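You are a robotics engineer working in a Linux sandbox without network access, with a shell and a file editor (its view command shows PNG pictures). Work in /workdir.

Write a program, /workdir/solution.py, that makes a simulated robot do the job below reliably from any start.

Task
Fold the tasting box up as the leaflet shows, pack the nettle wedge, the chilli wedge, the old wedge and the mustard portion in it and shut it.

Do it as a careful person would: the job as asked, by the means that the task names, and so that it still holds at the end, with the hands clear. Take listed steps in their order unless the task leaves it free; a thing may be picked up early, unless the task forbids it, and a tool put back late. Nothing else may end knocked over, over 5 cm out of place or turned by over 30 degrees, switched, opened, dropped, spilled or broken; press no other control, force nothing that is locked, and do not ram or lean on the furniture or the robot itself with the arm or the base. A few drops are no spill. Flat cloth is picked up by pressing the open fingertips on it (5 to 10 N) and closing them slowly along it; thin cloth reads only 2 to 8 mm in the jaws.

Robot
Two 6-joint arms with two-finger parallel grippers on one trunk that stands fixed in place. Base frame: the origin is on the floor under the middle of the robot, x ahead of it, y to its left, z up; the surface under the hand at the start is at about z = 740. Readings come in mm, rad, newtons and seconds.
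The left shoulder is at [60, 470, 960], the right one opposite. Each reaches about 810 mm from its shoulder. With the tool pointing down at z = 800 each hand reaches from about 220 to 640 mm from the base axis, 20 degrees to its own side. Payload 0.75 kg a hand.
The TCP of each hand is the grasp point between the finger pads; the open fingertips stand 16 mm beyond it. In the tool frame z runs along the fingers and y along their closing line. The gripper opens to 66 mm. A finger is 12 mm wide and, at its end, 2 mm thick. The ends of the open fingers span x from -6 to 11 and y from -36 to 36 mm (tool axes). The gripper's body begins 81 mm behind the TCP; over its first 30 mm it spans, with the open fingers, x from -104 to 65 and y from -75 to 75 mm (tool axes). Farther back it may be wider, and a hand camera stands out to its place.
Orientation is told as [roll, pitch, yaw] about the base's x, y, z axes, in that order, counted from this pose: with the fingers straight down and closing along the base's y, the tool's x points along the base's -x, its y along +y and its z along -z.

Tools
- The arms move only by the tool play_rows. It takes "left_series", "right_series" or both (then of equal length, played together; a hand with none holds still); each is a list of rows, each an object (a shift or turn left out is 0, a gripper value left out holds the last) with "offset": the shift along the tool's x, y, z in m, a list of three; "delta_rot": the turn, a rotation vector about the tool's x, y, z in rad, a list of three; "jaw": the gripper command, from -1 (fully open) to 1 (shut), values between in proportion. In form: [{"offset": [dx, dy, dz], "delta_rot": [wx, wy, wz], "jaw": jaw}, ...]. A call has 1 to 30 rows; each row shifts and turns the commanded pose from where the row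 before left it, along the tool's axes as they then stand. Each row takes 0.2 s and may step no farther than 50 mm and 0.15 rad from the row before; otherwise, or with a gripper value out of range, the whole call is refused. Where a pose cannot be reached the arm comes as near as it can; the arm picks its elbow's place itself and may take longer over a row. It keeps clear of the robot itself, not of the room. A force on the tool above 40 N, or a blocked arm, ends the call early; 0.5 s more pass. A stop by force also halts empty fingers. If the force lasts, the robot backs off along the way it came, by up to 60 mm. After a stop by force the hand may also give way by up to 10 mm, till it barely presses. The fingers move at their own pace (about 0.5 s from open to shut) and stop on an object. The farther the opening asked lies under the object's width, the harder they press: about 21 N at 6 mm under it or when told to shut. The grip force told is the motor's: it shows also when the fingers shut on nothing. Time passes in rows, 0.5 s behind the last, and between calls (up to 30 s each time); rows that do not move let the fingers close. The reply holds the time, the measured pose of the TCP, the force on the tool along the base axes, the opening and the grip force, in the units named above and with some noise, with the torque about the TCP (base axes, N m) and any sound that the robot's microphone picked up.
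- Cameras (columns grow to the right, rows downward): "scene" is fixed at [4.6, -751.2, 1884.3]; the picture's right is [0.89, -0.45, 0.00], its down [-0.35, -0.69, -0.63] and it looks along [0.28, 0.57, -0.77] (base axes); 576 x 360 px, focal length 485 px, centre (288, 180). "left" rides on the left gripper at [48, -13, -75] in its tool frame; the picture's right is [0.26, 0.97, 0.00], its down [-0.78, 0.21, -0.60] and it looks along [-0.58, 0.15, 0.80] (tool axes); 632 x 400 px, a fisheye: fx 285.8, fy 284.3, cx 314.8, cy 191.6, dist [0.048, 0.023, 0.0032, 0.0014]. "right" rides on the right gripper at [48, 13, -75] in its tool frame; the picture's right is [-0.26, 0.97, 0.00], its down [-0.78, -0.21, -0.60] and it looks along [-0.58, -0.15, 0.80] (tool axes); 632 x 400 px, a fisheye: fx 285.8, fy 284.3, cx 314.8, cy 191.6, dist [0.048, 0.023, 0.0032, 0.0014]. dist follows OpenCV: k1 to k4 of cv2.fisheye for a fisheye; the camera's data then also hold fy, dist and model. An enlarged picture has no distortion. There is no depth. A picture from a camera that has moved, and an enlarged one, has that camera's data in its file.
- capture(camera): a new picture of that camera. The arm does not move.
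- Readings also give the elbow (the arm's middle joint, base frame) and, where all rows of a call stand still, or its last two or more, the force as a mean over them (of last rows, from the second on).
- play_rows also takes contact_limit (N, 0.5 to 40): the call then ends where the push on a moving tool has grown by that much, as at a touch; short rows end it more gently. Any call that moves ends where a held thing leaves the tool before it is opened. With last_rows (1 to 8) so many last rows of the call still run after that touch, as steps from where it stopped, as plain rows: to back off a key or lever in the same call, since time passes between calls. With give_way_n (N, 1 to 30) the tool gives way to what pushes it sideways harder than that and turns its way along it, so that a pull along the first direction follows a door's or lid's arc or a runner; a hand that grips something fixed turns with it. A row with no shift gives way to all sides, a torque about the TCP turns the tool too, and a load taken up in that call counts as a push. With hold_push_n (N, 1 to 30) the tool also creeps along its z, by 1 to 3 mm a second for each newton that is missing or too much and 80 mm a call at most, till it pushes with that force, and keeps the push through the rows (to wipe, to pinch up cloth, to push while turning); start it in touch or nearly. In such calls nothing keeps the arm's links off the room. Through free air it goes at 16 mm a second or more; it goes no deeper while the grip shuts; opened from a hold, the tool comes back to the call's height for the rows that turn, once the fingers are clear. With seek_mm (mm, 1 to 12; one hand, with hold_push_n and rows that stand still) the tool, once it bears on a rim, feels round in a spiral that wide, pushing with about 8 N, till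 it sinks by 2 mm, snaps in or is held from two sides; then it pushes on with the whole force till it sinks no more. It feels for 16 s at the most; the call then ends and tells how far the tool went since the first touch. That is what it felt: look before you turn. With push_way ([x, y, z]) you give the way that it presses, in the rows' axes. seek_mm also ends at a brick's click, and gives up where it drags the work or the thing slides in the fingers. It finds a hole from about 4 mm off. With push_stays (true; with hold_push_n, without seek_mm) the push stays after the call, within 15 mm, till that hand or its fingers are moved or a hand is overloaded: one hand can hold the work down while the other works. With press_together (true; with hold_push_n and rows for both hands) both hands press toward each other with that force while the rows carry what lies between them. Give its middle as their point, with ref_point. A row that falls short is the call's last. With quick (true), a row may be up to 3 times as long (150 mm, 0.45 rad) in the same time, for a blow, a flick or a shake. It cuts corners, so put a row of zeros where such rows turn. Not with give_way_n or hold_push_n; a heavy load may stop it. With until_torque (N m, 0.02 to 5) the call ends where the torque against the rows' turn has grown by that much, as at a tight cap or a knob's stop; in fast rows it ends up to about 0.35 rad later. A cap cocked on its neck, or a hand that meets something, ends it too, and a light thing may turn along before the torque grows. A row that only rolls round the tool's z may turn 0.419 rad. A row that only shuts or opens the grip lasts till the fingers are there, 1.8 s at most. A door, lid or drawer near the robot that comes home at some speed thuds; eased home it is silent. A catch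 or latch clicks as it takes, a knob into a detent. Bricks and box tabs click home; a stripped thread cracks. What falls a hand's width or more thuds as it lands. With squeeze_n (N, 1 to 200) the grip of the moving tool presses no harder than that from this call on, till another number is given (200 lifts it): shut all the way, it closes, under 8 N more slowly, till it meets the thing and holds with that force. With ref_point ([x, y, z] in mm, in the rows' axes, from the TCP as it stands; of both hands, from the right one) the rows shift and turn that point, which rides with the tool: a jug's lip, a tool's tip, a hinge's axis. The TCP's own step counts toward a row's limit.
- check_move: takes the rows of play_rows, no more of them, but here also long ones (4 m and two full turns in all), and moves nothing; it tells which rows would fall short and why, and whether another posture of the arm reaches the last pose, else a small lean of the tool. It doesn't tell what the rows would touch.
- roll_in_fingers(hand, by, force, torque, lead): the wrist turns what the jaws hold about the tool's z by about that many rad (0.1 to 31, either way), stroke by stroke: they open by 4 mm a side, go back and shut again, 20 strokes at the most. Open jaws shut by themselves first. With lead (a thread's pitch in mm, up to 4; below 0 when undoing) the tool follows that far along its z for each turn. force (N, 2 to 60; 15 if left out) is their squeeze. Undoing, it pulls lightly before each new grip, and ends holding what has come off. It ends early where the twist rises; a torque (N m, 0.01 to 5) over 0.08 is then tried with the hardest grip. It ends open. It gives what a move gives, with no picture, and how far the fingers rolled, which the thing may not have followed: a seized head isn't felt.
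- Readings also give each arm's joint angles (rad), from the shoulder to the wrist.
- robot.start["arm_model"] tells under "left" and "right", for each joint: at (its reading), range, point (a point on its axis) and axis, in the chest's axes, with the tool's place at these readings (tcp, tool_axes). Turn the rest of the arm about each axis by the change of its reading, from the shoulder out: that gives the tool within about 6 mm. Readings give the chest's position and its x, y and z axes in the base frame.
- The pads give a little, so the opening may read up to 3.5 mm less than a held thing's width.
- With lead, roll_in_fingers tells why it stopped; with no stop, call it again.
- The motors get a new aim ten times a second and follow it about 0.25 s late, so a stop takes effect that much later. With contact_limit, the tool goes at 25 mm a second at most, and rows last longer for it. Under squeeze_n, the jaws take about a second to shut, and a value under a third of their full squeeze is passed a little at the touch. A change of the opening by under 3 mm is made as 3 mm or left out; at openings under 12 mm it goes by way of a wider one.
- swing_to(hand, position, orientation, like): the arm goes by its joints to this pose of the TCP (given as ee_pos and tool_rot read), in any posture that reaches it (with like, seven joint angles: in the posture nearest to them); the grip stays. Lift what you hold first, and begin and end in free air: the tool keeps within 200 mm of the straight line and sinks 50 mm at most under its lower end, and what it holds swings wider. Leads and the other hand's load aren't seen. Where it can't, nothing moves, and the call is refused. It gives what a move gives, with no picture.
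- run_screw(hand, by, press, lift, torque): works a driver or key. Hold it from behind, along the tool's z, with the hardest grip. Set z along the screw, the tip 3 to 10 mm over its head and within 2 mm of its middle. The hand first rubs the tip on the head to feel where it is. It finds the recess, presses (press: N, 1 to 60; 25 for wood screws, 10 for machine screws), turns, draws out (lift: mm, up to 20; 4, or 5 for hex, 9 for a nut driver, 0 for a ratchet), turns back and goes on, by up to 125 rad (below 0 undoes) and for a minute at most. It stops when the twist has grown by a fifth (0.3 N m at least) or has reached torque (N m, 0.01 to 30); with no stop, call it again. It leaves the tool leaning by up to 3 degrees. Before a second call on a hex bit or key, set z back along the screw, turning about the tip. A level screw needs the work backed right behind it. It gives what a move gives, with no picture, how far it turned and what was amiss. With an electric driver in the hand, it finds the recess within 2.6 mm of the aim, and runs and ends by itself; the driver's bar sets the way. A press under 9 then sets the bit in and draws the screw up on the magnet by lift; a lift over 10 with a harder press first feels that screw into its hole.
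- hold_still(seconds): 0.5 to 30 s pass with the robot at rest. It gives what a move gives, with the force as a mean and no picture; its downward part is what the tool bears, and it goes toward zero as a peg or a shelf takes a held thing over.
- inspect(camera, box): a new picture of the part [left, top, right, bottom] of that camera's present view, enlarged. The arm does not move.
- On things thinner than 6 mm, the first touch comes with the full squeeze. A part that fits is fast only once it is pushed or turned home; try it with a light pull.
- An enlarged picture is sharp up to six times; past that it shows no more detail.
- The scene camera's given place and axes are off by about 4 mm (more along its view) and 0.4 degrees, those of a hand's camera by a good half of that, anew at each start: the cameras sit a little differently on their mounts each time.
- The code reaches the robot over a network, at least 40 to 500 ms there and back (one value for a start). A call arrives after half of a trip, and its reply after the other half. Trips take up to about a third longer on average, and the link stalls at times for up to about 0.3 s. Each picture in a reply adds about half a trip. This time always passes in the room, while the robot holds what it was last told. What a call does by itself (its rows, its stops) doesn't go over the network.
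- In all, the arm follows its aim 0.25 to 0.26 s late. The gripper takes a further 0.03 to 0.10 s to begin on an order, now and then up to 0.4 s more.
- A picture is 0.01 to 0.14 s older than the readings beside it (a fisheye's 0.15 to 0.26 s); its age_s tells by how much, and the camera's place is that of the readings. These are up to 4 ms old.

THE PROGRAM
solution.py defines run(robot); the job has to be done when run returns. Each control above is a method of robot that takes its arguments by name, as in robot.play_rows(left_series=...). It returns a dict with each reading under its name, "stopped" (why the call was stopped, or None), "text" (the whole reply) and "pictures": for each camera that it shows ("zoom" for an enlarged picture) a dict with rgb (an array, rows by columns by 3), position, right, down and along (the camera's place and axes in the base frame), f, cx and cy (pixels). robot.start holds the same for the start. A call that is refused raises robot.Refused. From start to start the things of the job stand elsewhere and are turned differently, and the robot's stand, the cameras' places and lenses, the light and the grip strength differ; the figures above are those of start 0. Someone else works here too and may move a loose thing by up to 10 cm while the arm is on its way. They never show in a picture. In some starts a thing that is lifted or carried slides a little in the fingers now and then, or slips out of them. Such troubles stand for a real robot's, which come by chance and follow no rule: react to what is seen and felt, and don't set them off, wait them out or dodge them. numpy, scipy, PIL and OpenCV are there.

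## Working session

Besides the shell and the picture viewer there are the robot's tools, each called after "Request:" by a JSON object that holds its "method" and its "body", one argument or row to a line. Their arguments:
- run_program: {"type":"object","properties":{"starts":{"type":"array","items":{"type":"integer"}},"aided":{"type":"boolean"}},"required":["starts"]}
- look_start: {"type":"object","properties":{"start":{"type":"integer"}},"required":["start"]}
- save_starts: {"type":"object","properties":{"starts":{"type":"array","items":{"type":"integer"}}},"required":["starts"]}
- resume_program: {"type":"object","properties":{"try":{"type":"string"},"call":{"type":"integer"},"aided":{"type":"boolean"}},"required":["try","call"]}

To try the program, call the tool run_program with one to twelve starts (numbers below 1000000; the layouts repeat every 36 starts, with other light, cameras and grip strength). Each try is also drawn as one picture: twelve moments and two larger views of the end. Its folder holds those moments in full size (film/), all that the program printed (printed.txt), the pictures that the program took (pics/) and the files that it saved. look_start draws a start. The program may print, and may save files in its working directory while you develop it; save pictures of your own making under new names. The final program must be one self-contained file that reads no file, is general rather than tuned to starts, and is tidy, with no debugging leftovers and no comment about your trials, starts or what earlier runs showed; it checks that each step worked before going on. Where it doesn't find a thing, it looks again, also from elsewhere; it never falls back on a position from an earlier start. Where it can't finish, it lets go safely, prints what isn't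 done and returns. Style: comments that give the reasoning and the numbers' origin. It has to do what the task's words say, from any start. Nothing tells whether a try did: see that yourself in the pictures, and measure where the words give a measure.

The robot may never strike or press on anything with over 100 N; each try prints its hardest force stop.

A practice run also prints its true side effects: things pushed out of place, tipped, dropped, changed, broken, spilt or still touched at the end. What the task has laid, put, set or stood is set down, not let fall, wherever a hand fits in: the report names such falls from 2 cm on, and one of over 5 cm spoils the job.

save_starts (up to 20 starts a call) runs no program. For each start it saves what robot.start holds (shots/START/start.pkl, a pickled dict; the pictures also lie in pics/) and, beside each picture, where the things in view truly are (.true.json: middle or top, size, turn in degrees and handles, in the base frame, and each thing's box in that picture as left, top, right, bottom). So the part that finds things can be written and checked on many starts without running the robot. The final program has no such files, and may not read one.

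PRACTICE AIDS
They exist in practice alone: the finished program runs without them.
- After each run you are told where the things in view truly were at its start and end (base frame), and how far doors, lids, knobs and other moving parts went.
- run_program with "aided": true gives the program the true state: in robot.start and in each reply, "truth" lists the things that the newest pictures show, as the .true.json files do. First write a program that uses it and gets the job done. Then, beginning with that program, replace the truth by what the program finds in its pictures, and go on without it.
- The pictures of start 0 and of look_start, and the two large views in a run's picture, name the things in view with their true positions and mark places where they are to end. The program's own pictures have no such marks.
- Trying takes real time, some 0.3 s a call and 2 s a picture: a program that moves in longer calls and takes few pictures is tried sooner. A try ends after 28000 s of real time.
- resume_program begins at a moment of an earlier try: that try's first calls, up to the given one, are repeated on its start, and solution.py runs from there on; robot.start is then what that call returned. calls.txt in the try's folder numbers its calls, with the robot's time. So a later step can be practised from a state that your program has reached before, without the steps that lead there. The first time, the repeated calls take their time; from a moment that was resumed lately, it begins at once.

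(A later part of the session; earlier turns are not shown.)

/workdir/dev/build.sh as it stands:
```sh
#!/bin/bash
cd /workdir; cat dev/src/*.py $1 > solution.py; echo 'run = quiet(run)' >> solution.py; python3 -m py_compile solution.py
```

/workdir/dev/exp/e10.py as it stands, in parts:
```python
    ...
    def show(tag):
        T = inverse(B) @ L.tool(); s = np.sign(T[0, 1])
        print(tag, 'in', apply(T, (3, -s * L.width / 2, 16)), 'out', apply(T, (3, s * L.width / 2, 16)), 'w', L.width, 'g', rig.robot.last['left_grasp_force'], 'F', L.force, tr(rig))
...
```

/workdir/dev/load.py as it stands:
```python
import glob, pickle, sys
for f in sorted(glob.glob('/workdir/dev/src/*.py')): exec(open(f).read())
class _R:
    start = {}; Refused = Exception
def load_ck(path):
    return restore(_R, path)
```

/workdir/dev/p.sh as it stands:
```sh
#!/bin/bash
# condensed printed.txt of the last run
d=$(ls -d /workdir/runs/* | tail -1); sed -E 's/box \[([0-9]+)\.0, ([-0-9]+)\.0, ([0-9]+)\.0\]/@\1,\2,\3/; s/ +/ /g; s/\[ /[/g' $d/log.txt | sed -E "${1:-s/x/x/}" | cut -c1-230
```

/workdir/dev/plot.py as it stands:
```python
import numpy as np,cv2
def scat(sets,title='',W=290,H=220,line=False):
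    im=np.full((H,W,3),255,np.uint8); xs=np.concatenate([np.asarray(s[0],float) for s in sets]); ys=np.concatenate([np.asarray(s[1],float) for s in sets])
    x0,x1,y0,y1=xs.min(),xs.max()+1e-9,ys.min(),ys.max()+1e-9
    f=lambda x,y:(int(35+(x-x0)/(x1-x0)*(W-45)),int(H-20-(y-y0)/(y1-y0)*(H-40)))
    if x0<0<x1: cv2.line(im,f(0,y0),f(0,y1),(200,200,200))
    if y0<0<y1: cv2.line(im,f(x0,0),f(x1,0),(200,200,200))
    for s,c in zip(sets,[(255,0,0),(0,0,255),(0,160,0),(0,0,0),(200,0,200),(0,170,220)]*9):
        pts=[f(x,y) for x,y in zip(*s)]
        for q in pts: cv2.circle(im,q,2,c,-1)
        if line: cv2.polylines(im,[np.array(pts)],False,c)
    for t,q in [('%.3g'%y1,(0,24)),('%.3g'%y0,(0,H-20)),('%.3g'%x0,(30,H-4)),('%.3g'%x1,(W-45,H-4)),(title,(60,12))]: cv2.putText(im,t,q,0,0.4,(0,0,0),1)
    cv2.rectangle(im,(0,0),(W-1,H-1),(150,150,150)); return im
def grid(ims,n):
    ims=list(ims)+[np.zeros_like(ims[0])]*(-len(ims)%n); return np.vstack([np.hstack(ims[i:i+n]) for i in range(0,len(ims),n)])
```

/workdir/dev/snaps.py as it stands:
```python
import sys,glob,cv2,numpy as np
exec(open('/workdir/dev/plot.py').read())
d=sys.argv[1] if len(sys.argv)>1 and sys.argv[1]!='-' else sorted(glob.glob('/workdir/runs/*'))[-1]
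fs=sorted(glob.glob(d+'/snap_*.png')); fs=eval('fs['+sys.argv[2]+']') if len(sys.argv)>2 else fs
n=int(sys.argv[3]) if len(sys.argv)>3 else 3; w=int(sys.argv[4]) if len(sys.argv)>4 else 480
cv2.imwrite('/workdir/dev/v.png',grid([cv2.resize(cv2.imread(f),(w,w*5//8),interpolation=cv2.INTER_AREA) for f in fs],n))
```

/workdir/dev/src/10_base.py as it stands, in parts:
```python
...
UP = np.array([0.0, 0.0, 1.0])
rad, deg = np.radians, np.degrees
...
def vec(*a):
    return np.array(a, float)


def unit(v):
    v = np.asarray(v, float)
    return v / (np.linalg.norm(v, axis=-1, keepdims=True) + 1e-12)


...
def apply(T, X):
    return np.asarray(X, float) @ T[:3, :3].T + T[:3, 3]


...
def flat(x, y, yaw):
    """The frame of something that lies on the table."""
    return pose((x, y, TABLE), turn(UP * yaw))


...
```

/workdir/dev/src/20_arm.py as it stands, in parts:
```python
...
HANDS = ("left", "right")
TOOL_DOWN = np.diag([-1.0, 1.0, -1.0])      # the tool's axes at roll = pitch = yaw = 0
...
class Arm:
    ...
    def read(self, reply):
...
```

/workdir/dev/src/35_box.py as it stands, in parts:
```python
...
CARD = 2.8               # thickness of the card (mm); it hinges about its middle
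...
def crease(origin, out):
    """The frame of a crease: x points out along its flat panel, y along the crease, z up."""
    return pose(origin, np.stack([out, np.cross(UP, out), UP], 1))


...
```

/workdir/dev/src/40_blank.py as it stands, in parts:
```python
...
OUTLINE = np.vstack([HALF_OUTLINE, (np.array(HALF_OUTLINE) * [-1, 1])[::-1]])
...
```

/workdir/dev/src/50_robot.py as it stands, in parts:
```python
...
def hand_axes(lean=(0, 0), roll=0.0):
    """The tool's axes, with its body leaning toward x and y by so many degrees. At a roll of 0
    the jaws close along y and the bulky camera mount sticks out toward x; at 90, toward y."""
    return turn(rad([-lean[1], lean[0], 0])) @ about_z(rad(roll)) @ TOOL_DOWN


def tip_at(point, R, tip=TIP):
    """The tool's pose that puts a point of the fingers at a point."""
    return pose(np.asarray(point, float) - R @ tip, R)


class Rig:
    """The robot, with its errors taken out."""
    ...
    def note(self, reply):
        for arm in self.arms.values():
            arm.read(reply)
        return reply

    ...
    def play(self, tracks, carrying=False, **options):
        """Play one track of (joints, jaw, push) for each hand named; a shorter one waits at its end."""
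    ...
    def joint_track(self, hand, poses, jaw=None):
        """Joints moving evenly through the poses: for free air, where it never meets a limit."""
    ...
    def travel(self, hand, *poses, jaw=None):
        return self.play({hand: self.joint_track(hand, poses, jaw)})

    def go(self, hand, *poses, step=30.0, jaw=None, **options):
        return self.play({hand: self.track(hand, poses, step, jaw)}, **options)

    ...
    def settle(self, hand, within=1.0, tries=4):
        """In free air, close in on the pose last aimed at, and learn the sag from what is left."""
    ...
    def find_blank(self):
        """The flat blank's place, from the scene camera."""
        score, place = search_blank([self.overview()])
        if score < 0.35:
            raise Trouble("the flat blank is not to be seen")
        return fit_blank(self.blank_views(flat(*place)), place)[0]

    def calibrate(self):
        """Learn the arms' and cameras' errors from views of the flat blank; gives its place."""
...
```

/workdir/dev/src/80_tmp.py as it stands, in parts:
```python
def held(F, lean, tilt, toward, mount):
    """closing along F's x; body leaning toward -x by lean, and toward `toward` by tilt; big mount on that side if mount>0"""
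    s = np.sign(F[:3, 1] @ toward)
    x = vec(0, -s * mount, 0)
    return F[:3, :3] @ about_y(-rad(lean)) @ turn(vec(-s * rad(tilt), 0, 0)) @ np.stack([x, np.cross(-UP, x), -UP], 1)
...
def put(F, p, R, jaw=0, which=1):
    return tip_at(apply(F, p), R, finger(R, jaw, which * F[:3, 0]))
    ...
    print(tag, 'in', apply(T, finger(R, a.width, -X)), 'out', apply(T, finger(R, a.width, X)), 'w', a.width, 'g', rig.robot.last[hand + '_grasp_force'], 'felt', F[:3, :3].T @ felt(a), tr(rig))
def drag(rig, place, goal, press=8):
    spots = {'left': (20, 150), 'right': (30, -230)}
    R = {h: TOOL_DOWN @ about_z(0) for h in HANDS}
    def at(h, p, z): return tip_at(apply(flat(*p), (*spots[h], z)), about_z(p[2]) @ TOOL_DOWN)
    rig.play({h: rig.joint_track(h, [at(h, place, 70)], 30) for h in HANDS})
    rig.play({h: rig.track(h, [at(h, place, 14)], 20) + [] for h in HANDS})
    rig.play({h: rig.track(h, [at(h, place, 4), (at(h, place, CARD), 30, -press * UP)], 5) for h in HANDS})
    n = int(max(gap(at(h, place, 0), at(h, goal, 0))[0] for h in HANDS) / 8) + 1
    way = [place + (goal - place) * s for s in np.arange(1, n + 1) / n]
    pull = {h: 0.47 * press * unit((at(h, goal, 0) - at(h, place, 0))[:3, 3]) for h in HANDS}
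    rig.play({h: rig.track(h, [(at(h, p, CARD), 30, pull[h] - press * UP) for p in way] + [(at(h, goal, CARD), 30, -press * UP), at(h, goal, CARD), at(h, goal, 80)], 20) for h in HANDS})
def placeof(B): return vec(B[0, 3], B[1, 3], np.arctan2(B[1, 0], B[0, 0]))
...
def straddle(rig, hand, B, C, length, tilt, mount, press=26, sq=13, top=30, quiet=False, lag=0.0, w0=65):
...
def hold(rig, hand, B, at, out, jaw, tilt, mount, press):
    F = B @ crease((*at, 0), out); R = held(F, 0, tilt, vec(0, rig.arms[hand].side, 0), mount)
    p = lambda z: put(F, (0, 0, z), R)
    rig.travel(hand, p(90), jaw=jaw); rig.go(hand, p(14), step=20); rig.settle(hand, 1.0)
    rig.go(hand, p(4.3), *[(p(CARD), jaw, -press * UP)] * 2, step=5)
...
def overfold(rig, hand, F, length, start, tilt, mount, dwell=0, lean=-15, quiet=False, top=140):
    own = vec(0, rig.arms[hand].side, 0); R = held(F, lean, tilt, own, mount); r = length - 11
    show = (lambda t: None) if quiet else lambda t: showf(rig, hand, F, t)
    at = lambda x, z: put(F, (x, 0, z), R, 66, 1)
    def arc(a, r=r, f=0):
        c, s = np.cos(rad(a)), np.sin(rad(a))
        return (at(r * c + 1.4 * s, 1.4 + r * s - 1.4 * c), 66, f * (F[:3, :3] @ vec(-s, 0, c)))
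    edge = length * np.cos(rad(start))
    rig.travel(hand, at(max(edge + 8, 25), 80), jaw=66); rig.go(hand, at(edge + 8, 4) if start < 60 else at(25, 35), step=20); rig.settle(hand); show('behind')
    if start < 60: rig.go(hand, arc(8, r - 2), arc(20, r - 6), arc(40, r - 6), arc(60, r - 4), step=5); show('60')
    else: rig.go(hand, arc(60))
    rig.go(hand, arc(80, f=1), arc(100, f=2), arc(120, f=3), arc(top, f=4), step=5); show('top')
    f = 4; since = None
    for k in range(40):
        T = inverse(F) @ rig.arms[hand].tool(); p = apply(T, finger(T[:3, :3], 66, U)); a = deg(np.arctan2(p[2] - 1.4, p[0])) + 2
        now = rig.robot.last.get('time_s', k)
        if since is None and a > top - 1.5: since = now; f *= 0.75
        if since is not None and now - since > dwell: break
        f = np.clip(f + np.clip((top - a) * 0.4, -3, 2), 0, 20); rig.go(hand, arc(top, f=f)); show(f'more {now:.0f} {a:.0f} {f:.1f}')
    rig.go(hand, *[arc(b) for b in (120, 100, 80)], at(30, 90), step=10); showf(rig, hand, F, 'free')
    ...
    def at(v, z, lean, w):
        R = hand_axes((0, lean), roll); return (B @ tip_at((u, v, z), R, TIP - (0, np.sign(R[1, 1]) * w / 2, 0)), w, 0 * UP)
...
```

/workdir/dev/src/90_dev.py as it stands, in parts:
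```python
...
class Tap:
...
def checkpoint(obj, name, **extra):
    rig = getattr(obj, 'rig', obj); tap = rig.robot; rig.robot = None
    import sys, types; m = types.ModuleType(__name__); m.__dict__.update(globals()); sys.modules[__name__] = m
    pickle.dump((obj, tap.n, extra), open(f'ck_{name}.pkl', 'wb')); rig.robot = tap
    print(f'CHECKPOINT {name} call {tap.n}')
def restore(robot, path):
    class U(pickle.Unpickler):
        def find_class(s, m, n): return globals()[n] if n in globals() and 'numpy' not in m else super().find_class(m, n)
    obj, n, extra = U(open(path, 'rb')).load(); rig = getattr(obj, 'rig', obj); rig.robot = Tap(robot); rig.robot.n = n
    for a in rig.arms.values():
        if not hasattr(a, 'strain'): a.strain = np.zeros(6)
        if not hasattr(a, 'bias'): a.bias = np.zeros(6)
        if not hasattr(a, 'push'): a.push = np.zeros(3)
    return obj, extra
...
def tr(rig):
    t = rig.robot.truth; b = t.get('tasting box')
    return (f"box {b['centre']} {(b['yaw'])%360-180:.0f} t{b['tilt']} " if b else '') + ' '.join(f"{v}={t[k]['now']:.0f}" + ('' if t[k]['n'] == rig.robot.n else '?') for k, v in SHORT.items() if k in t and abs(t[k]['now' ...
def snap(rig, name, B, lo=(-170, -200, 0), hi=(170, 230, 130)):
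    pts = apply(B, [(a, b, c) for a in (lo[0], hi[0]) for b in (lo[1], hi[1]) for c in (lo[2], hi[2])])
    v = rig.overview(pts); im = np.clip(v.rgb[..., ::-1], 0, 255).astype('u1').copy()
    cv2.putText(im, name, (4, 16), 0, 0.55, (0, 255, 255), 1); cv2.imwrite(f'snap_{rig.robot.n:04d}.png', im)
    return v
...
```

```bash
cd /workdir; dev/p.sh 's/n?f?[nf][BF]E=[0-9?]+ //g; s/[nf]S=[0-9?]+ //g; s/FW=.*IW=[0-9?]+//'; grep top runs/054*/log.txt | cut -c100-; python3 dev/snaps.py - : 1 900
```

```text
top5 in [99. -31.2 56.2] out [99.1 34.3 56.4] w 65.5 g 0.1 felt [-1.7 -2.1 -7.1] @422,49,741 -2 t0 
top15 in [98.3 -31.5 55.9] out [98.6 34.3 55.9] w 65.8 g 0.0 felt [-0.9 -1.4 -16.1] @422,49,741 -2 t0 
top25 in [98.2 -31.6 55.7] out [98.8 34.2 55.7] w 65.8 g 0.1 felt [-0.7 -1.2 -25.8] @422,49,741 -2 t0 
top0 in [96.8 -32.9 57.7] out [97.2 33.1 57.5] w 66.0 g 0.0 felt [-0. -0.5 -1.6] @422,49,741 -2 t0 
free in [96.8 -33.2 129.6] out [97.3 32.8 129. ] w 66.0 g 0.1 felt [1. 0.7 0.2] @422,49,741 -2 t0 
above in [-9.5 -0.3 12.2] out [46.3 -0.3 9.8] w 55.9 g 0.2 felt [0.6 0.3 -0. ] @422,49,742 -2 t0 
press in [-9.4 -0.5 3.2] out [46.5 -0.5 0.8] w 55.9 g 0.0 felt [0.6 -0.2 -7.9] @422,49,742 -2 t0 
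touch in [-8.8 -0.2 3.2] out [42.6 -0.2 0.9] w 51.5 g 5.0 felt [1.1 -0.6 -7.2] @422,49,742 -2 t0 
press in [-8.2 -0.3 3.3] out [43.3 -0.4 3.2] w 51.5 g 4.6 felt [0.3 -0.3 -25.8] @422,49,742 -2 t0  FL=3
squeeze in [-8.2 -0.4 3.3] out [43.1 -0.5 3.2] w 51.3 g 12.2 felt [0.4 -0.2 -25.8] @422,49,742 -2 t0  FL=3
rot6 in [-8.5 0.4 3.1] out [42.5 0.4 6.3] w 51.1 g 12.0 felt [0.6 -0.6 -25.3] @422,49,742 -2 t0  FL=7
rot12 in [-8.5 0.8 3.4] out [41.6 0.8 11.6] w 50.8 g 10.9 felt [0.6 -0.5 -25.5] @422,49,741 -2 t0  FL=14
rot18 in [-8.6 0.4 3.5] out [39.7 0.3 17. ] w 50.1 g 12.8 felt [0.9 -0.8 -25.4] @422,49,742 -2 t0  FL=21
rot24 in [-8.4 0. 3.6] out [37.8 -0.1 21.9] w 49.7 g 10.9 felt [0.9 -0.8 -25.3] @422,49,742 -2 t0  FL=28
rot30 in [-1.1 -0.2 4.3] out [36.4 -0.7 24.6] w 42.6 g 8.9 felt [-0.9 -0.6 -25. ] @422,49,742 -2 t0  FL=32
free in [-9. 0.8 40.4] out [36.6 0.6 48.2] w 46.2 g 0.0 felt [0.7 -1.9 1.1] @423,53,742 -2 t0  FL=12
free in [-8.8 -0.8 39.9] out [35. -0.9 50.6] w 45.1 g 0.1 felt [0.4 -0.9 0.8] @423,54,742 -2 t0  FL=24
above in [-8.6 -0.1 12.2] out [48.3 0.1 9.9] w 57.0 g 0.1 felt [-0.1 -0.1 -0.4] @423,54,742 -2 t0  FL=24
press in [-8.2 0.2 3.1] out [48.7 0.3 0.8] w 57.0 g 0.0 felt [-0.6 -0.6 -9.3] @423,54,742 -2 t0  FL=24
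touch in [-4.4 -0. 3. ] out [42.9 0. 1.1] w 47.4 g 4.8 felt [-0.6 -0.5 -9.3] @423,54,742 -2 t0  FL=24
press in [-4.9 -0.3 3.2] out [42.5 -0.2 3.3] w 47.4 g 4.4 felt [-0.5 -0.6 -27.2] @423,54,742 -2 t0  nW=3 FL=24
squeeze in [-4.8 -0.4 3.1] out [42.3 -0.4 3.3] w 47.1 g 12.5 felt [-0.5 -0.6 -27.2] @423,54,742 -2 t0  nW=3 FL=24
rot6 in [-4.7 -0.4 3.2] out [42.1 -0.4 6.2] w 46.9 g 11.5 felt [-0.4 -0.3 -26.8] @423,54,742 -2 t0  nW=6 FL=24
rot12 in [-4.8 0.4 3.3] out [41.2 0.5 11.3] w 46.7 g 11.3 felt [-0.1 -0.2 -26. ] @423,54,742 -2 t0  nW=13 FL=24
rot18 in [-4.9 -0.4 3.5] out [39.9 -0.2 16.1] w 46.5 g 10.4 felt [0.1 0. -25.5] @423,54,742 -2 t0  nW=19 FL=24
rot24 in [5.7 1.4 3.6] out [21.3 1.3 9.9] w 16.8 g 0.1 felt [3.6 2.3 -14. ] @418,51,742 -3 t0  nW=3 FL=24
free in [-8.7 -0.2 41. ] out [11.1 -0.1 43.9] w 20.0 g 0.0 felt [-0.2 -0. -1.6] @427,57,742 -2 t0  nW=3 FL=24
free in [-8.9 -0.7 41.3] out [35.7 -0.2 52.4] w 46.0 g 0.0 felt [-0.1 0.8 -1.5] @428,58,742 -2 t0  nW=19 FL=24
free in [-8.6 1. 41.5] out [-4.7 1. 41.7] w 3.9 g 0.0 felt [-0. -0.5 -1. ] @416,61,742 -5 t0  nW=19 FL=24
free in [-7.1 -0. 40.9] out [9.7 0. 41.5] w 16.8 g 0.0 felt [-1.2 -0.8 0.2] @418,60,742 -5 t0  nW=19 FL=24
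CHECKPOINT wings call 454
0, 741.0] -2 t0 nS=90 fS=90 nFE=90 nBE=81 fBE=88 FW=90 WT=80 IW=99
 49.0, 741.0] -2 t0 nS=90 fS=90 nFE=90 nBE=81 fBE=88 FW=90 WT=80 IW=99
 49.0, 741.0] -2 t0 nS=90 fS=90 nFE=90 nBE=81 fBE=88 FW=90 WT=81 IW=98
0, 741.0] -2 t0 nS=90 fS=90 nFE=90 nBE=81 fBE=88 FW=90 WT=82 IW=98
```

View /workdir/dev/v.png

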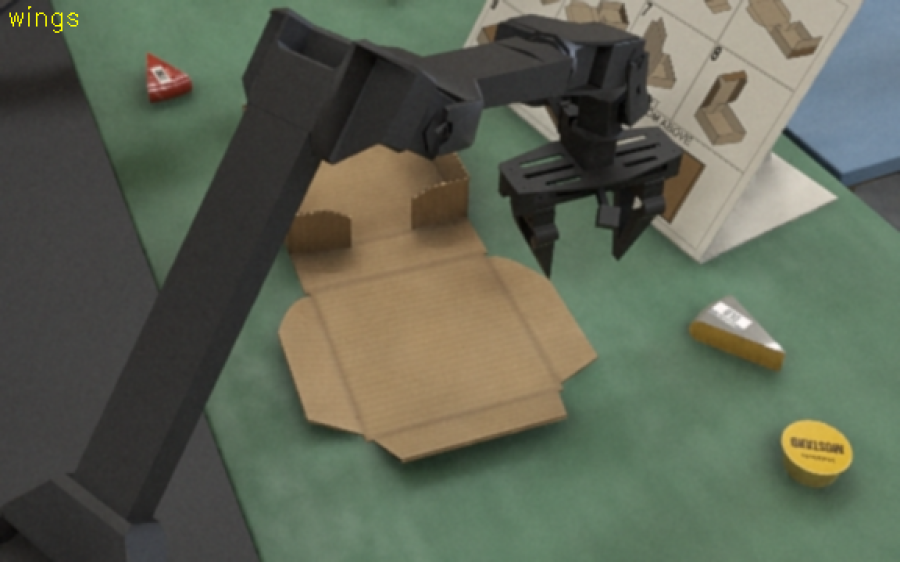

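```bash
cd /workdir; cat > dev/exp/e27.py <<'E'
def TB(rig, B=None):
    if not hasattr(rig.robot._r, 'capture'): return B
    rig.robot.capture(camera='scene'); t = rig.robot.truth; b = t['tasting box']; l = t['lid']['centre']
    psi = np.arctan2(-(b['centre'][0] - l[0]), b['centre'][1] - l[1]) if abs(t['lid']['now']) + abs(t['back wall']['now']) < 2 and t['lid']['n'] == rig.robot.n else rad(b['yaw'] - 180)
    return flat(b['centre'][0] + 1, b['centre'][1] + 2, psi)
def run(robot):
    rig, ex = restore(robot, '/workdir/runs/054_start33/ck_wings.pkl'); B = ex['B']
    rig.devB = B; rig.devang = {'near side': 90, 'far side': 90, 'front': 90, 'top': 90, 'inner': 90, 'near back ear': 90, 'far back ear': 90}
    B = TB(rig, B)
    hold(rig, 'left', B, (0, -195), U, 50, 33, -1, 22)
    C = crease((87, -275, 0), U)
    straddle(rig, 'right', B, C, 45.4, 0, -1, w0=57, top=30, quiet=True); B = TB(rig, B)
    straddle(rig, 'right', B, C, 45.4, 0, -1, w0=57, top=42, quiet=True); B = TB(rig, B)
    overfold(rig, 'right', B @ crease((0, -332.7, 0), -V), 44.6, 24, 0, 1, dwell=5, top=140)
    checkpoint(rig, 'flap', B=B)
    for s in (-1, 1):
        B = TB(rig, B)
        overfold(rig, 'right', B @ crease((87 * s, -270, 0), U * s), 45.4, 19, 20, 1, dwell=5, top=145)
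    snap(rig, 'wings', B, (-170, -400, 0), (170, 130, 100))
    checkpoint(rig, 'wings', B=B)
E
python3 - <<'E'
p='/workdir/dev/src/80_tmp.py'; s=open(p).read()
s=s.replace("own = vec(0, rig.arms[hand].side, 0); R = held(F, lean, tilt, own, mount); r = length - 11","own = vec(0, rig.arms[hand].side, 0) if abs(F[0, 0]) > 0.5 else U; R = held(F, lean, tilt, own, mount); r = length - 11")
s=s.replace("show(f'more {now:.0f} {a:.0f} {f:.1f}')","(show(f'more {now:.0f} {a:.0f} {f:.1f}') if k % 4 == 0 else 0)")
open(p,'w').write(s)
E
python3 dev/dry.py dev/exp/e27.py; dev/build.sh dev/exp/e27.py
```

```text
   no solution left [ 417. -144.  849.] NoneTraceback (most recent call last):
  File "/workdir/dev/dry.py", line 28, in <module>
    try: run(_R)
         ~~~^^^^
  File "<string>", line 10, in run
  File "<string>", line 57, in hold
  File "<string>", line 113, in travel
  File "<string>", line 104, in joint_track
Trouble: the left hand cannot reach [ 417. -144.  849.]
```

```bash
cd /workdir; cat >> dev/src/80_tmp.py <<'E'
def hold2(rig, hand, B, at, jaw, tilt, mount, press, high=90):
    P = apply(B, (*at, 0)); d = unit((rig.arms[hand].shoulder - P) * (1, 1, 0)); F = crease(P, np.cross(d, UP)); R = held(F, 0, tilt, d, mount)
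    p = lambda z: put(F, (0, 0, z), R)
    rig.travel(hand, p(high), jaw=jaw); rig.go(hand, p(14), step=20); rig.settle(hand, 1.0)
    rig.go(hand, p(4.3), *[(p(CARD), jaw, -press * UP)] * 2, step=5)
E
sed -i "s/hold(rig, 'left', B, (0, -195), U, 50, 33, -1, 22)/hold2(rig, 'left', B, (0, -190), 50, 36, 1, 22)/" dev/exp/e27.py; python3 dev/dry.py dev/exp/e27.py; dev/build.sh dev/exp/e27.py
```

```text
   no solution left [ 414. -134.  845.] [-60.  59.  42.   0.  43. 180.]Traceback (most recent call last):
  File "/workdir/dev/dry.py", line 28, in <module>
    try: run(_R)
         ~~~^^^^
  File "<string>", line 10, in run
  File "<string>", line 143, in hold2
  File "<string>", line 113, in travel
  File "<string>", line 104, in joint_track
Trouble: the left hand cannot reach [ 414. -134.  845.]
```

```bash
cd /workdir; sed -i "s/50, 36, 1, 22)/50, 36, -1, 22)/" dev/exp/e27.py; python3 dev/dry.py dev/exp/e27.py; dev/build.sh dev/exp/e27.py
```

```text
   no solution left [ 416. -138.  773.] [-60.  67.  39.   0.  37.   0.]
left [-61.  -8.  35.   3.  46. -16.] [-19.  62. 115.   3.  71.  -2.]Traceback (most recent call last):
  File "/workdir/dev/dry.py", line 28, in <module>
    try: run(_R)
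         ~~~^^^^
  File "<string>", line 10, in run
  File "<string>", line 143, in hold2
  File "<string>", line 116, in go
  File "<string>", line 89, in track
Trouble: the left hand cannot reach [ 420. -145.  758.]
```

```bash
cd /workdir; python3 - <<'E'
p='/workdir/dev/src/80_tmp.py'; s=open(p).read()
s=s.replace("""def drag(rig, place, goal, press=8):
    spots = {'left': (20, 150), 'right': (30, -230)}""","""def drag(rig, place, goal, press=8, spots={'left': (20, 150), 'right': (30, -230)}):""")
s=s.replace("rig.joint_track(h, [at(h, place, 70)], 30)","rig.joint_track(h, [at(h, place, 100)], 30)").replace("at(h, goal, 80)], 20)","at(h, goal, 100)], 20)")
open(p,'w').write(s)
p='/workdir/dev/exp/e27.py'; s=open(p).read()
s=s.replace("    hold2(","    drag(rig, placeof(B), vec(410, 140, 0), spots={'left': (0, 20), 'right': (0, -230)}); B = TB(rig, flat(410, 140, 0)); rig.devB = B\n    hold2(")
open(p,'w').write(s)
E
python3 dev/dry.py dev/exp/e27.py; dev/build.sh dev/exp/e27.py
```

```text
left [-58.  -8.  59.   3.  17. -47.] [-19.  53. 115.   4.  75.  -2.]
right [ 29.  13.  44.  -7.   7. -52.] [ 56.  62. 125.  24.  85. 146.]
```

Request:
{"method": "resume_program", "body": {
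  "try": "054_start33",
  "call": 454,
  "aided": true
}}

```text
start 33: the program ran to its end; ended at 905 s after 7 calls; force stops 0; side effects: none; picture: runs/055_start33/film.png
truly, at the start (base frame, mm): tasting box middle [382.0, 36.0, 741.0], turned 179.0 degrees; nettle wedge middle [610.0, 443.0, 752.0], turned -72.0 degrees; tasting box inside top [381.0, 34.0, 743.0], turned 179.0 degrees; chilli wedge middle [277.0, 322.0, 752.0], turned -84.0 degrees; old wedge middle [648.0, -295.0, 752.0], turned 108.0 degrees; mustard portion middle [619.0, -426.0, 752.0], turned 146.0 degrees; tasting box wall top middle [385.0, 189.0, 741.0], turned to -0.0 degrees (shut 90.0, open 0.0); tasting box inner wall middle [386.0, 218.0, 741.0], turned to -0.0 degrees (shut 90.0, open 0.0); tasting box front wall middle [385.0, 159.0, 741.0], turned to -0.0 degrees (shut 90.0, open 0.0); tasting box right front ear middle [267.0, 161.0, 741.0], turned to -0.0 degrees (shut 90.0, open 0.0); tasting box left front ear middle [503.0, 156.0, 741.0], turned to -0.0 degrees (shut 90.0, open 0.0); tasting box right side middle [263.0, 39.0, 741.0], turned to 0.0 degrees (shut 90.0, open 0.0); tasting box left side middle [500.0, 33.0, 741.0], turned to 0.0 degrees (shut 90.0, open 0.0); tasting box right back ear middle [261.0, -84.0, 741.0], turned to 0.0 degrees (shut 90.0, open 0.0); tasting box back wall middle [378.0, -87.0, 741.0], turned to -0.0 degrees (shut 90.0, open 0.0); tasting box right lid wing middle [268.0, -206.0, 741.0], turned to 0.0 degrees (shut 90.0, open 0.0)
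truly, at the end (base frame, mm): tasting box middle [415.0, 122.0, 742.0], turned 177.0 degrees; tasting box inside top [415.0, 121.0, 743.0], turned 177.0 degrees; chilli wedge middle [277.0, 322.0, 752.0], turned -84.0 degrees; old wedge middle [648.0, -295.0, 752.0], turned 108.0 degrees; mustard portion middle [619.0, -426.0, 752.0], turned 146.0 degrees; tasting box left back ear middle [473.0, 25.0, 768.0], turned to 87.3 degrees (shut 90.0, open 0.0); tasting box back wall middle [410.0, -1.0, 741.0], turned to -0.0 degrees (shut 90.0, open 0.0); tasting box right back ear middle [349.0, 28.0, 768.0], turned to 81.0 degrees (shut 90.0, open 0.0); tasting box lid middle [404.0, -119.0, 741.0], turned to 0.0 degrees (shut 90.0, open 0.0); tasting box left lid wing middle [512.0, -127.0, 742.0], turned to 0.0 degrees (shut 90.0, open 0.0); tasting box right lid wing middle [297.0, -117.0, 748.0], turned to 18.7 degrees (shut 90.0, open 0.0); tasting box left side middle [507.0, 118.0, 768.0], turned to 90.0 degrees (shut 90.0, open 0.0); tasting box lid flap middle [399.0, -230.0, 750.0], turned to 23.7 degrees (shut 90.0, open 0.0); tasting box right side middle [324.0, 127.0, 768.0], turned to 90.3 degrees (shut 90.0, open 0.0); tasting box wall top middle [420.0, 216.0, 795.0], turned to 81.6 degrees (shut 90.0, open 0.0); tasting box inner wall middle [419.0, 212.0, 769.0], turned to 97.5 degrees (shut 90.0, open 0.0)
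truly, parts that move: tasting box wall top turns from 90 (shut) to 0 (open) degrees: -0 at the start, -0 to 81.6 on the way, 81.6 at the end; tasting box inner wall turns from 90 (shut) to 0 (open) degrees: -0 at the start, -0 to 98.6 on the way, 97.5 at the end; tasting box front wall turns from 90 (shut) to 0 (open) degrees: -0 at the start, -0 to 90.5 on the way, 89.5 at the end; tasting box right front ear turns from 90 (shut) to 0 (open) degrees: -0 at the start, -0 to 90 on the way, 89.6 at the end; tasting box left front ear turns from 90 (shut) to 0 (open) degrees: -0 at the start, -0 to -0 on the way, -0 at the end; tasting box right side turns from 90 (shut) to 0 (open) degrees: 0 at the start, 0 to 90.3 on the way, 90.3 at the end; tasting box left side turns from 90 (shut) to 0 (open) degrees: 0 at the start, 0 to 90 on the way, 90 at the end; tasting box right back ear turns from 90 (shut) to 0 (open) degrees: 0 at the start, 0 to 81.2 on the way, 81 at the end
EXC Trouble('a move was stopped: row 9 (row 9: the arm would meet the other arm; short by 22.0 mm and 0.105 rad)') [('run', 985), ('hold2', 850), ('travel', 606), ('_checked', 956), ('play', 562)]
```

```bash
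cd /workdir; dev/p.sh 's/n?f?[nf][BF]E=[0-9?]+ //g; s/[nf]S=[0-9?]+ //g; s/(FW|WT|IW)=[0-9?]+ ?//g';  python3 dev/snaps.py - : 1 900
```

```text
 call 461 ['time_s: 905.2', 'left_ee_pos: [416.0, -12.1, 844.9]', 'left_tool_rot: [-0.057, -0.461, -0.735]', 'left_wrist_force: [-4.4, 6.7, 1.8]', 'left_moment: [0.03, 0.03, 0.06]', 'left_gripper_width: 49.9', 'left_grasp_force: 0
EXC Trouble('a move was stopped: row 9 (row 9: the arm would meet the other arm; short by 22.0 mm and 0.105 rad)') [('run', 985), ('hold2', 850), ('travel', 606), ('_checked', 956), ('play', 562)]Traceback (most recent call last):
  File "/workdir/dev/snaps.py", line 6, in <module>
    cv2.imwrite('/workdir/dev/v.png',grid([cv2.resize(cv2.imread(f),(w,w*5//8),interpolation=cv2.INTER_AREA) for f in fs],n))
                                     ~~~~^^^^^^^^^^^^^^^^^^^^^^^^^^^^^^^^^^^^^^^^^^^^^^^^^^^^^^^^^^^^^^^^^^^^^^^^^^^^^^^^^^^
  File "<string>", line 15, in grid
IndexError: list index out of range
```

View /workdir/dev/v.png

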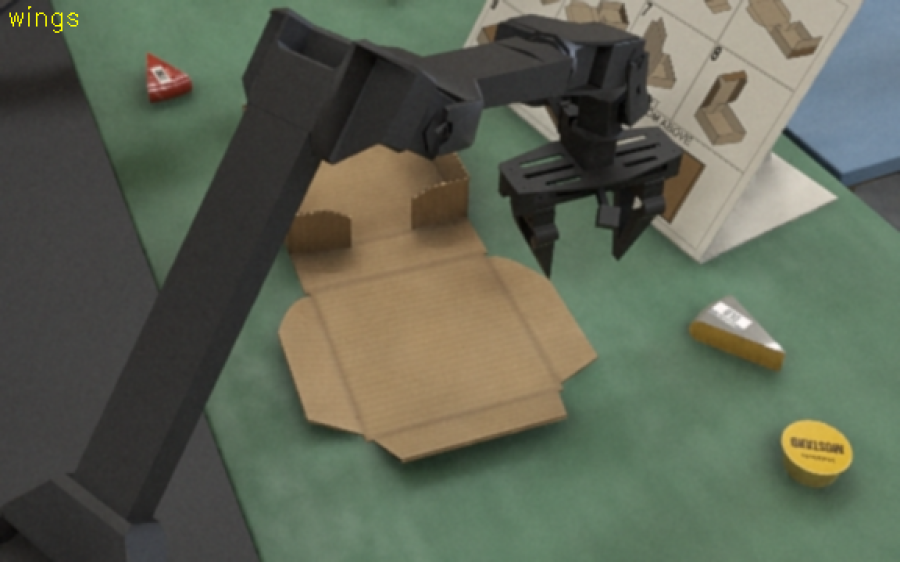

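```bash
cd /workdir; python3 - <<'E'
p='/workdir/dev/src/90_dev.py'; s=open(p).read()
s=s.replace("rig.robot = Tap(robot); rig.robot.n = n","rig.robot = Tap(robot); rig.robot.n = n; rig.mute = False")
open(p,'w').write(s)
p='/workdir/dev/exp/e27.py'; s=open(p).read()
s=s.replace("    hold2(","    rig.travel('right', tip_at((480, -260, 850), hand_axes((0, 0), -90)))\n    hold2(")
open(p,'w').write(s)
E
python3 dev/dry.py dev/exp/e27.py; dev/build.sh dev/exp/e27.py
```

```text
   !! call 458 {'l.fbase-top': 9, 'l.fbase-front': 9}
   !! call 461 {'l.cam-near back ear': 8}
   !! call 462 {'l.cam-near back ear': 0}
   !! call 464 {'l.cam-near back ear': 0, 'r-q2': 9}
   !! call 467 {'l.cam-near back ear': 0, 'r-q2': 11}
   !! call 469 {'l.cam-near back ear': 0, 'r-q2': 12}
   !! call 470 {'l.cam-near back ear': 0, 'r.mount-l.mount': 10, 'l.mount-r.mount': 8}
   !! call 471 {'l.cam-near back ear': 0}
   !! call 473 {'l.cam-near back ear': 0, 'r-q2': 9}
   !! call 476 {'l.cam-near back ear': 0, 'r-q2': 11}
   !! call 478 {'l.cam-near back ear': 0, 'r-q2': 12}
   !! call 479 {'l.cam-near back ear': 0, 'r.mount-l.mount': 10, 'l.mount-r.mount': 8}
   !! call 480 {'l.cam-near back ear': 0}
   !! call 484 {'l.mount-r.rail': 3, 'l.cam-near back ear': 0, 'r.rail-l.mount': 4}
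   !! call 485 {'l.mount-r.rail': 6, 'l.cam-near back ear': 0, 'r.rail-l.mount': 4}
   !! call 491 {'l.mount-r.rail': 3, 'l.cam-near back ear': 0, 'r.rail-l.mount': 4}
   !! call 492 {'l.cam-near back ear': 0}
   !! call 493 {'l.cam-near back ear': 0, 'r-singular': 7}
   !! call 495 {'l.cam-near back ear': 0}
   !! call 503 {'l.mount-r.fbase': -7, 'l.cam-near back ear': 0, 'r.fbase-l.mount': -1, 'l.mount-r.cam': -7, 'r.cam-l.mount': -5}
   !! call 504 {'l.cam-near back ear': 0, 'r-q2': 8}
   !! call 505 {'l.cam-near back ear': 0, 'r-q2': 9}
   !! call 506 {'l.cam-near back ear': 0}
left [-58.  -8.  59.   3.  17. -47.] [-19.  53. 115.   4.  75.  -2.]
right [ 28.  13.  44.  -7.   7. -52.] [ 56.  62. 125.  24.  85. 146.]
```

```bash
cd /workdir
cat dev/list_starts.py | head -30; sed -n 1,40p dev/exp/e19.py | cut -c1-220; grep -l "'side'" dev/exp/*.py; cat dev/exp/e13.py | tail -22 | cut -c1-200
```

```text
import json,pickle
for s in range(36):
    T={}
    for c in ['scene','left','right']:
        for t in json.load(open(f'shots/{s}/pics/000_{c}.true.json'))['things']:
            T.setdefault(t['name'],t)
    d=pickle.load(open(f'shots/{s}/start.pkl','rb'))
    b=T['tasting box']
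    print(s,b['centre'],b['size'],b['yaw'],T['tasting box inside']['size'],'|',[(n.split()[0],T[n]['centre'][:2],T[n]['yaw'],T[n]['size']) for n in T if 'tasting' not in n], d['left_ee_pos'],d['right_ee_pos'],d['chest position'],d['pictures']['scene']['position'])
def run(robot):
    rig, ex = restore(robot, '/workdir/runs/039_start33/ck_up.pkl'); B = flat(420, 52.5, rad(-1))
    away = lambda u: B @ put(crease((u, 170, 0), U), (0, 0, 110), held(crease((0, 0, 0), U), 0, 40, V, -1))
    overfold(rig, 'left', B @ crease((-91.5, 43, 0), -U), 53.5, 83, 42, -1, dwell=90, lean=-10, top=136)
    rig.travel('left', away(-100), away(100))
    overfold(rig, 'left', B @ crease((91.5, 43, 0), U), 53.5, 83, 42, -1, lean=-6, dwell=10, top=152)
    rig.travel('left', away(100))
    rig.note(rig.robot.hold_still(seconds=30)); print(tr(rig))
    checkpoint(rig, 'up', B=B)
dev/exp/e10.py
dev/exp/e11.py
dev/exp/e13.py
dev/exp/e14.py
def run(robot):
    rig, ex = restore(robot, '/workdir/runs/008_start33/ck_cal.pkl'); B = ex['B']
    place = vec(B[0, 3], B[1, 3], np.arctan2(B[1, 0], B[0, 0])); goal = vec(415, 60, 0); print(place)
    park = {'left': tip_at((300, 480, 960), TOOL_DOWN), 'right': tip_at((230, -640, 900), TOOL_DOWN)}
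    for k in range(3):
        drag(rig, place, goal)
        rig.play({h: rig.joint_track(h, [park[h]], 66) for h in HANDS})
        place = rig.find_blank(); print(place[:2], deg(place[2]), tr(rig))
        if np.abs((place - goal) * (1, 1, 200)).max() < 5: break
    B = flat(*place)
    checkpoint(rig, 'drag', B=B)
    for k in range(2): straddle(rig, 'left', B @ crease((91.5, 70, 0), (1, 0, 0)), 53.5, 0, -1, top=30 + 6 * k)
    for k in range(2): straddle(rig, 'left', B @ crease((-91.5, 70, 0), (-1, 0, 0)), 53.5, 0, -1, top=30 + 6 * k)
    snap(rig, 'lifted', B)
    checkpoint(rig, 'side', B=B)
```

```bash
cd /workdir; python3 - <<'E'
import json,glob,numpy as np
exec(open('dev/load.py').read())
allT={}
for s in range(36):
    d={}
    for f in glob.glob(f'shots/{s}/**/*.true.json',recursive=True):
        j=json.load(open(f))
        for t in (j if isinstance(j,list) else j.get('things',j)): d[t['name']]=t
    allT[s]=d
    b=d['tasting box']; P=(OUTLINE+(410,60)).astype('f4')
    o=[]
    for n in ('nettle wedge','chilli wedge','old wedge','mustard portion'):
        if n in d: c=d[n]['centre']; o.append(f"{n[:3]}({c[0]:.0f},{c[1]:.0f},{d[n]['yaw']:.0f}) {-cv2.pointPolygonTest(P,(c[0],c[1]),True):.0f}")
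        else: o.append(n[:3]+'?')
    l=d.get('leaflet'); others=[n for n in d if 'tasting' not in n and 'wedge' not in n and 'mustard' not in n and n!='leaflet']
    print(s,b['centre'][:2],round(b['yaw']%360-180),' '.join(o),l and (l['centre'][:2],l['yaw']),others)
pickle.dump(allT,open('dev/alltruth.pkl','wb'))
E
```

```text
0 [350.0, 127.0] 16 net(540,332,-100) 76 chi(288,472,-60) 206 old(564,-279,-173) 38 mus(281,-340,-65) 63 None []
1 [382.0, -10.0] -35 net(583,299,155) 91 chi(424,317,64) 48 old(571,-379,147) 110 mus(407,-346,40) 29 None []
2 [448.0, 90.0] 11 net(455,498,-49) 226 chi(593,379,-173) 146 old(676,-387,58) 193 mus(359,-387,-62) 70 None []
3 [448.0, 100.0] 3 net(562,390,-35) 137 chi(410,439,139) 170 old(377,-422,-114) 105 mus(697,-453,-32) 256 None []
4 [367.0, 132.0] 3 net(566,489,43) 230 chi(397,421,-165) 150 old(619,-325,-54) 109 mus(343,-352,61) 35 None []
5 [403.0, 104.0] -19 net(531,407,111) 142 chi(425,424,-98) 153 old(579,-427,-113) 147 mus(431,-330,-5) 13 None []
6 [422.0, -38.0] -34 net(486,273,7) 4 chi(300,385,-33) 118 old(345,-456,77) 139 mus(485,-396,-85) 79 None []
7 [471.0, 109.0] -9 net(667,384,-165) 205 chi(451,410,-143) 138 old(529,-438,9) 130 mus(418,-361,89) 44 None []
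8 [422.0, 58.0] -4 net(663,301,140) 148 chi(471,360,60) 88 old(567,-344,134) 91 mus(404,-506,100) 189 None []
9 [411.0, 51.0] 23 net(592,401,-31) 163 chi(604,296,-35) 102 old(444,-470,-2) 153 mus(340,-370,-17) 53 None []
10 [435.0, 76.0] 9 net(483,387,-156) 115 chi(387,391,85) 119 old(611,-428,-108) 171 mus(367,-367,53) 50 None []
11 [437.0, 174.0] 1 net(508,486,119) 216 chi(360,481,129) 209 old(640,-240,-45) 98 mus(326,-333,-83) 21 None []
12 [476.0, 30.0] 4 net(631,374,144) 170 chi(477,384,13) 112 old(637,-422,125) 188 mus(459,-405,-174) 88 None []
13 [413.0, 60.0] 2 net(641,305,8) 134 chi(595,455,-127) 210 old(450,-440,29) 123 mus(578,-346,-155) 102 None []
14 [412.0, -4.0] -1 net(637,342,44) 158 chi(366,346,-72) 74 old(591,-335,-16) 100 mus(565,-430,162) 141 None []
15 [462.0, 97.0] -30 net(606,357,92) 140 chi(437,357,36) 85 old(628,-344,-23) 129 mus(424,-311,-35) -6 None []
16 [460.0, 68.0] -9 net(553,407,50) 149 chi(323,316,-81) 47 old(634,-353,119) 140 mus(409,-389,-67) 72 None []
17 [441.0, 60.0] -24 net(576,305,-167) 87 chi(359,374,-44) 102 old(469,-383,156) 66 mus(621,-387,162) 157 None []
18 [395.0, 40.0] 10 net(517,313,-172) 48 chi(385,392,17) 120 old(648,-414,-50) 193 mus(492,-418,136) 101 None []
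19 [412.0, -79.0] 3 net(682,226,-159) 133 chi(482,326,-71) 54 old(643,-499,60) 244 mus(409,-524,114) 207 None []
20 [452.0, 59.0] 5 net(487,437,-114) 165 chi(728,390,87) 255 old(590,-376,6) 124 mus(294,-316,75) 44 None []
21 [406.0, 74.0] -27 net(477,370,145) 98 chi(322,412,-116) 141 old(557,-402,85) 114 mus(464,-352,117) 35 None []
22 [475.0, -7.0] 16 net(528,422,-173) 156 chi(402,361,80) 92 old(619,-557,26) 277 mus(504,-433,155) 118 None []
23 [357.0, 64.0] 11 net(540,306,-150) 57 chi(485,514,5) 242 old(548,-404,-163) 110 mus(634,-253,-159) 92 None []
24 [418.0, 20.0] -16 net(374,329,-11) 57 chi(559,446,-155) 187 old(553,-306,161) 58 mus(423,-426,114) 109 None []
25 [408.0, 78.0] -29 net(624,346,-57) 149 chi(331,430,141) 158 old(455,-441,132) 124 mus(441,-308,134) -9 None []
26 [459.0, 93.0] -1 net(409,360,163) 91 chi(619,441,-132) 211 old(666,-356,-15) 164 mus(378,-384,-161) 67 None []
27 [442.0, 58.0] 8 net(473,410,52) 138 chi(343,433,-23) 161 old(393,-406,-77) 89 mus(315,-362,91) 51 None []
28 [442.0, 73.0] -15 net(547,342,-67) 88 chi(399,474,-75) 203 old(571,-259,139) 31 mus(597,-462,82) 186 None []
29 [384.0, 142.0] 11 net(661,315,61) 155 chi(322,460,-44) 189 old(563,-494,117) 195 mus(290,-351,29) 60 None []
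30 [405.0, -7.0] 20 net(514,293,116) 29 chi(323,368,-86) 98 old(503,-454,125) 139 mus(337,-445,21) 128 None []
31 [422.0, 140.0] 2 net(572,450,12) 196 chi(445,492,-47) 220 old(317,-275,-65) 6 mus(363,-468,-114) 151 None []
32 [384.0, 145.0] -18 net(560,416,114) 160 chi(331,406,42) 134 old(394,-336,-78) 19 mus(546,-282,40) 33 None []
33 [382.0, 36.0] -1 net(610,443,-72) 207 chi(277,322,-84) 70 old(648,-295,108) 116 mus(619,-426,146) 176 None []
34 [477.0, 76.0] -9 net(554,429,-11) 170 chi(437,359,164) 87 old(643,-465,-121) 220 mus(536,-506,140) 197 None []
35 [431.0, 54.0] -32 net(637,322,-68) 143 chi(415,367,-54) 98 old(514,-415,-31) 103 mus(311,-373,-89) 63 None []
```

```bash
cd /workdir; cat > dev/exp/e28.py <<'E'
def run(robot):
    rig = Rig(Tap(robot)); rig.mute = True
    place = rig.calibrate(); goal = vec(412, 60, 0); print(place)
    checkpoint(rig, 'cal', B=flat(*place))
    park = {'left': tip_at((300, 480, 960), TOOL_DOWN), 'right': tip_at((230, -640, 900), TOOL_DOWN)}
    for k in range(3):
        if np.abs((place - goal) * (1, 1, 200)).max() < 5: break
        drag(rig, place, goal)
        rig.play({h: rig.joint_track(h, [park[h]], 66) for h in HANDS})
        place = rig.find_blank(); print(place[:2], deg(place[2]), tr(rig))
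    B = flat(*place); t0 = np.array(rig.robot.truth['tasting box']['centre'][:2])
    checkpoint(rig, 'drag', B=B)
    def moved():
        t = np.array(rig.robot.truth['tasting box']['centre'][:2]); return flat(*(place[:2] + t - t0), place[2])
    C = crease((91.5, 60, 0), U)
    straddle(rig, 'left', B, C, 53.5, 0, -1, top=30)
    straddle(rig, 'left', moved(), C, 53.5, 0, -1, top=42, quiet=True); B = moved()
    rig.travel('left', tip_at((480, 250, 860), hand_axes((0, 30), -90)))
    hold(rig, 'right', B, (0, 25), U, 40, 30, 1, 22)
    overfold(rig, 'left', B @ crease((91.5, 43, 0), U), 53.5, 20, 42, -1, lean=-6, dwell=10, top=135)
    rig.note(rig.robot.hold_still(seconds=10)); snap(rig, 'side', B); print(tr(rig))
E
dev/build.sh dev/exp/e28.py
```

```text
(no output)
```

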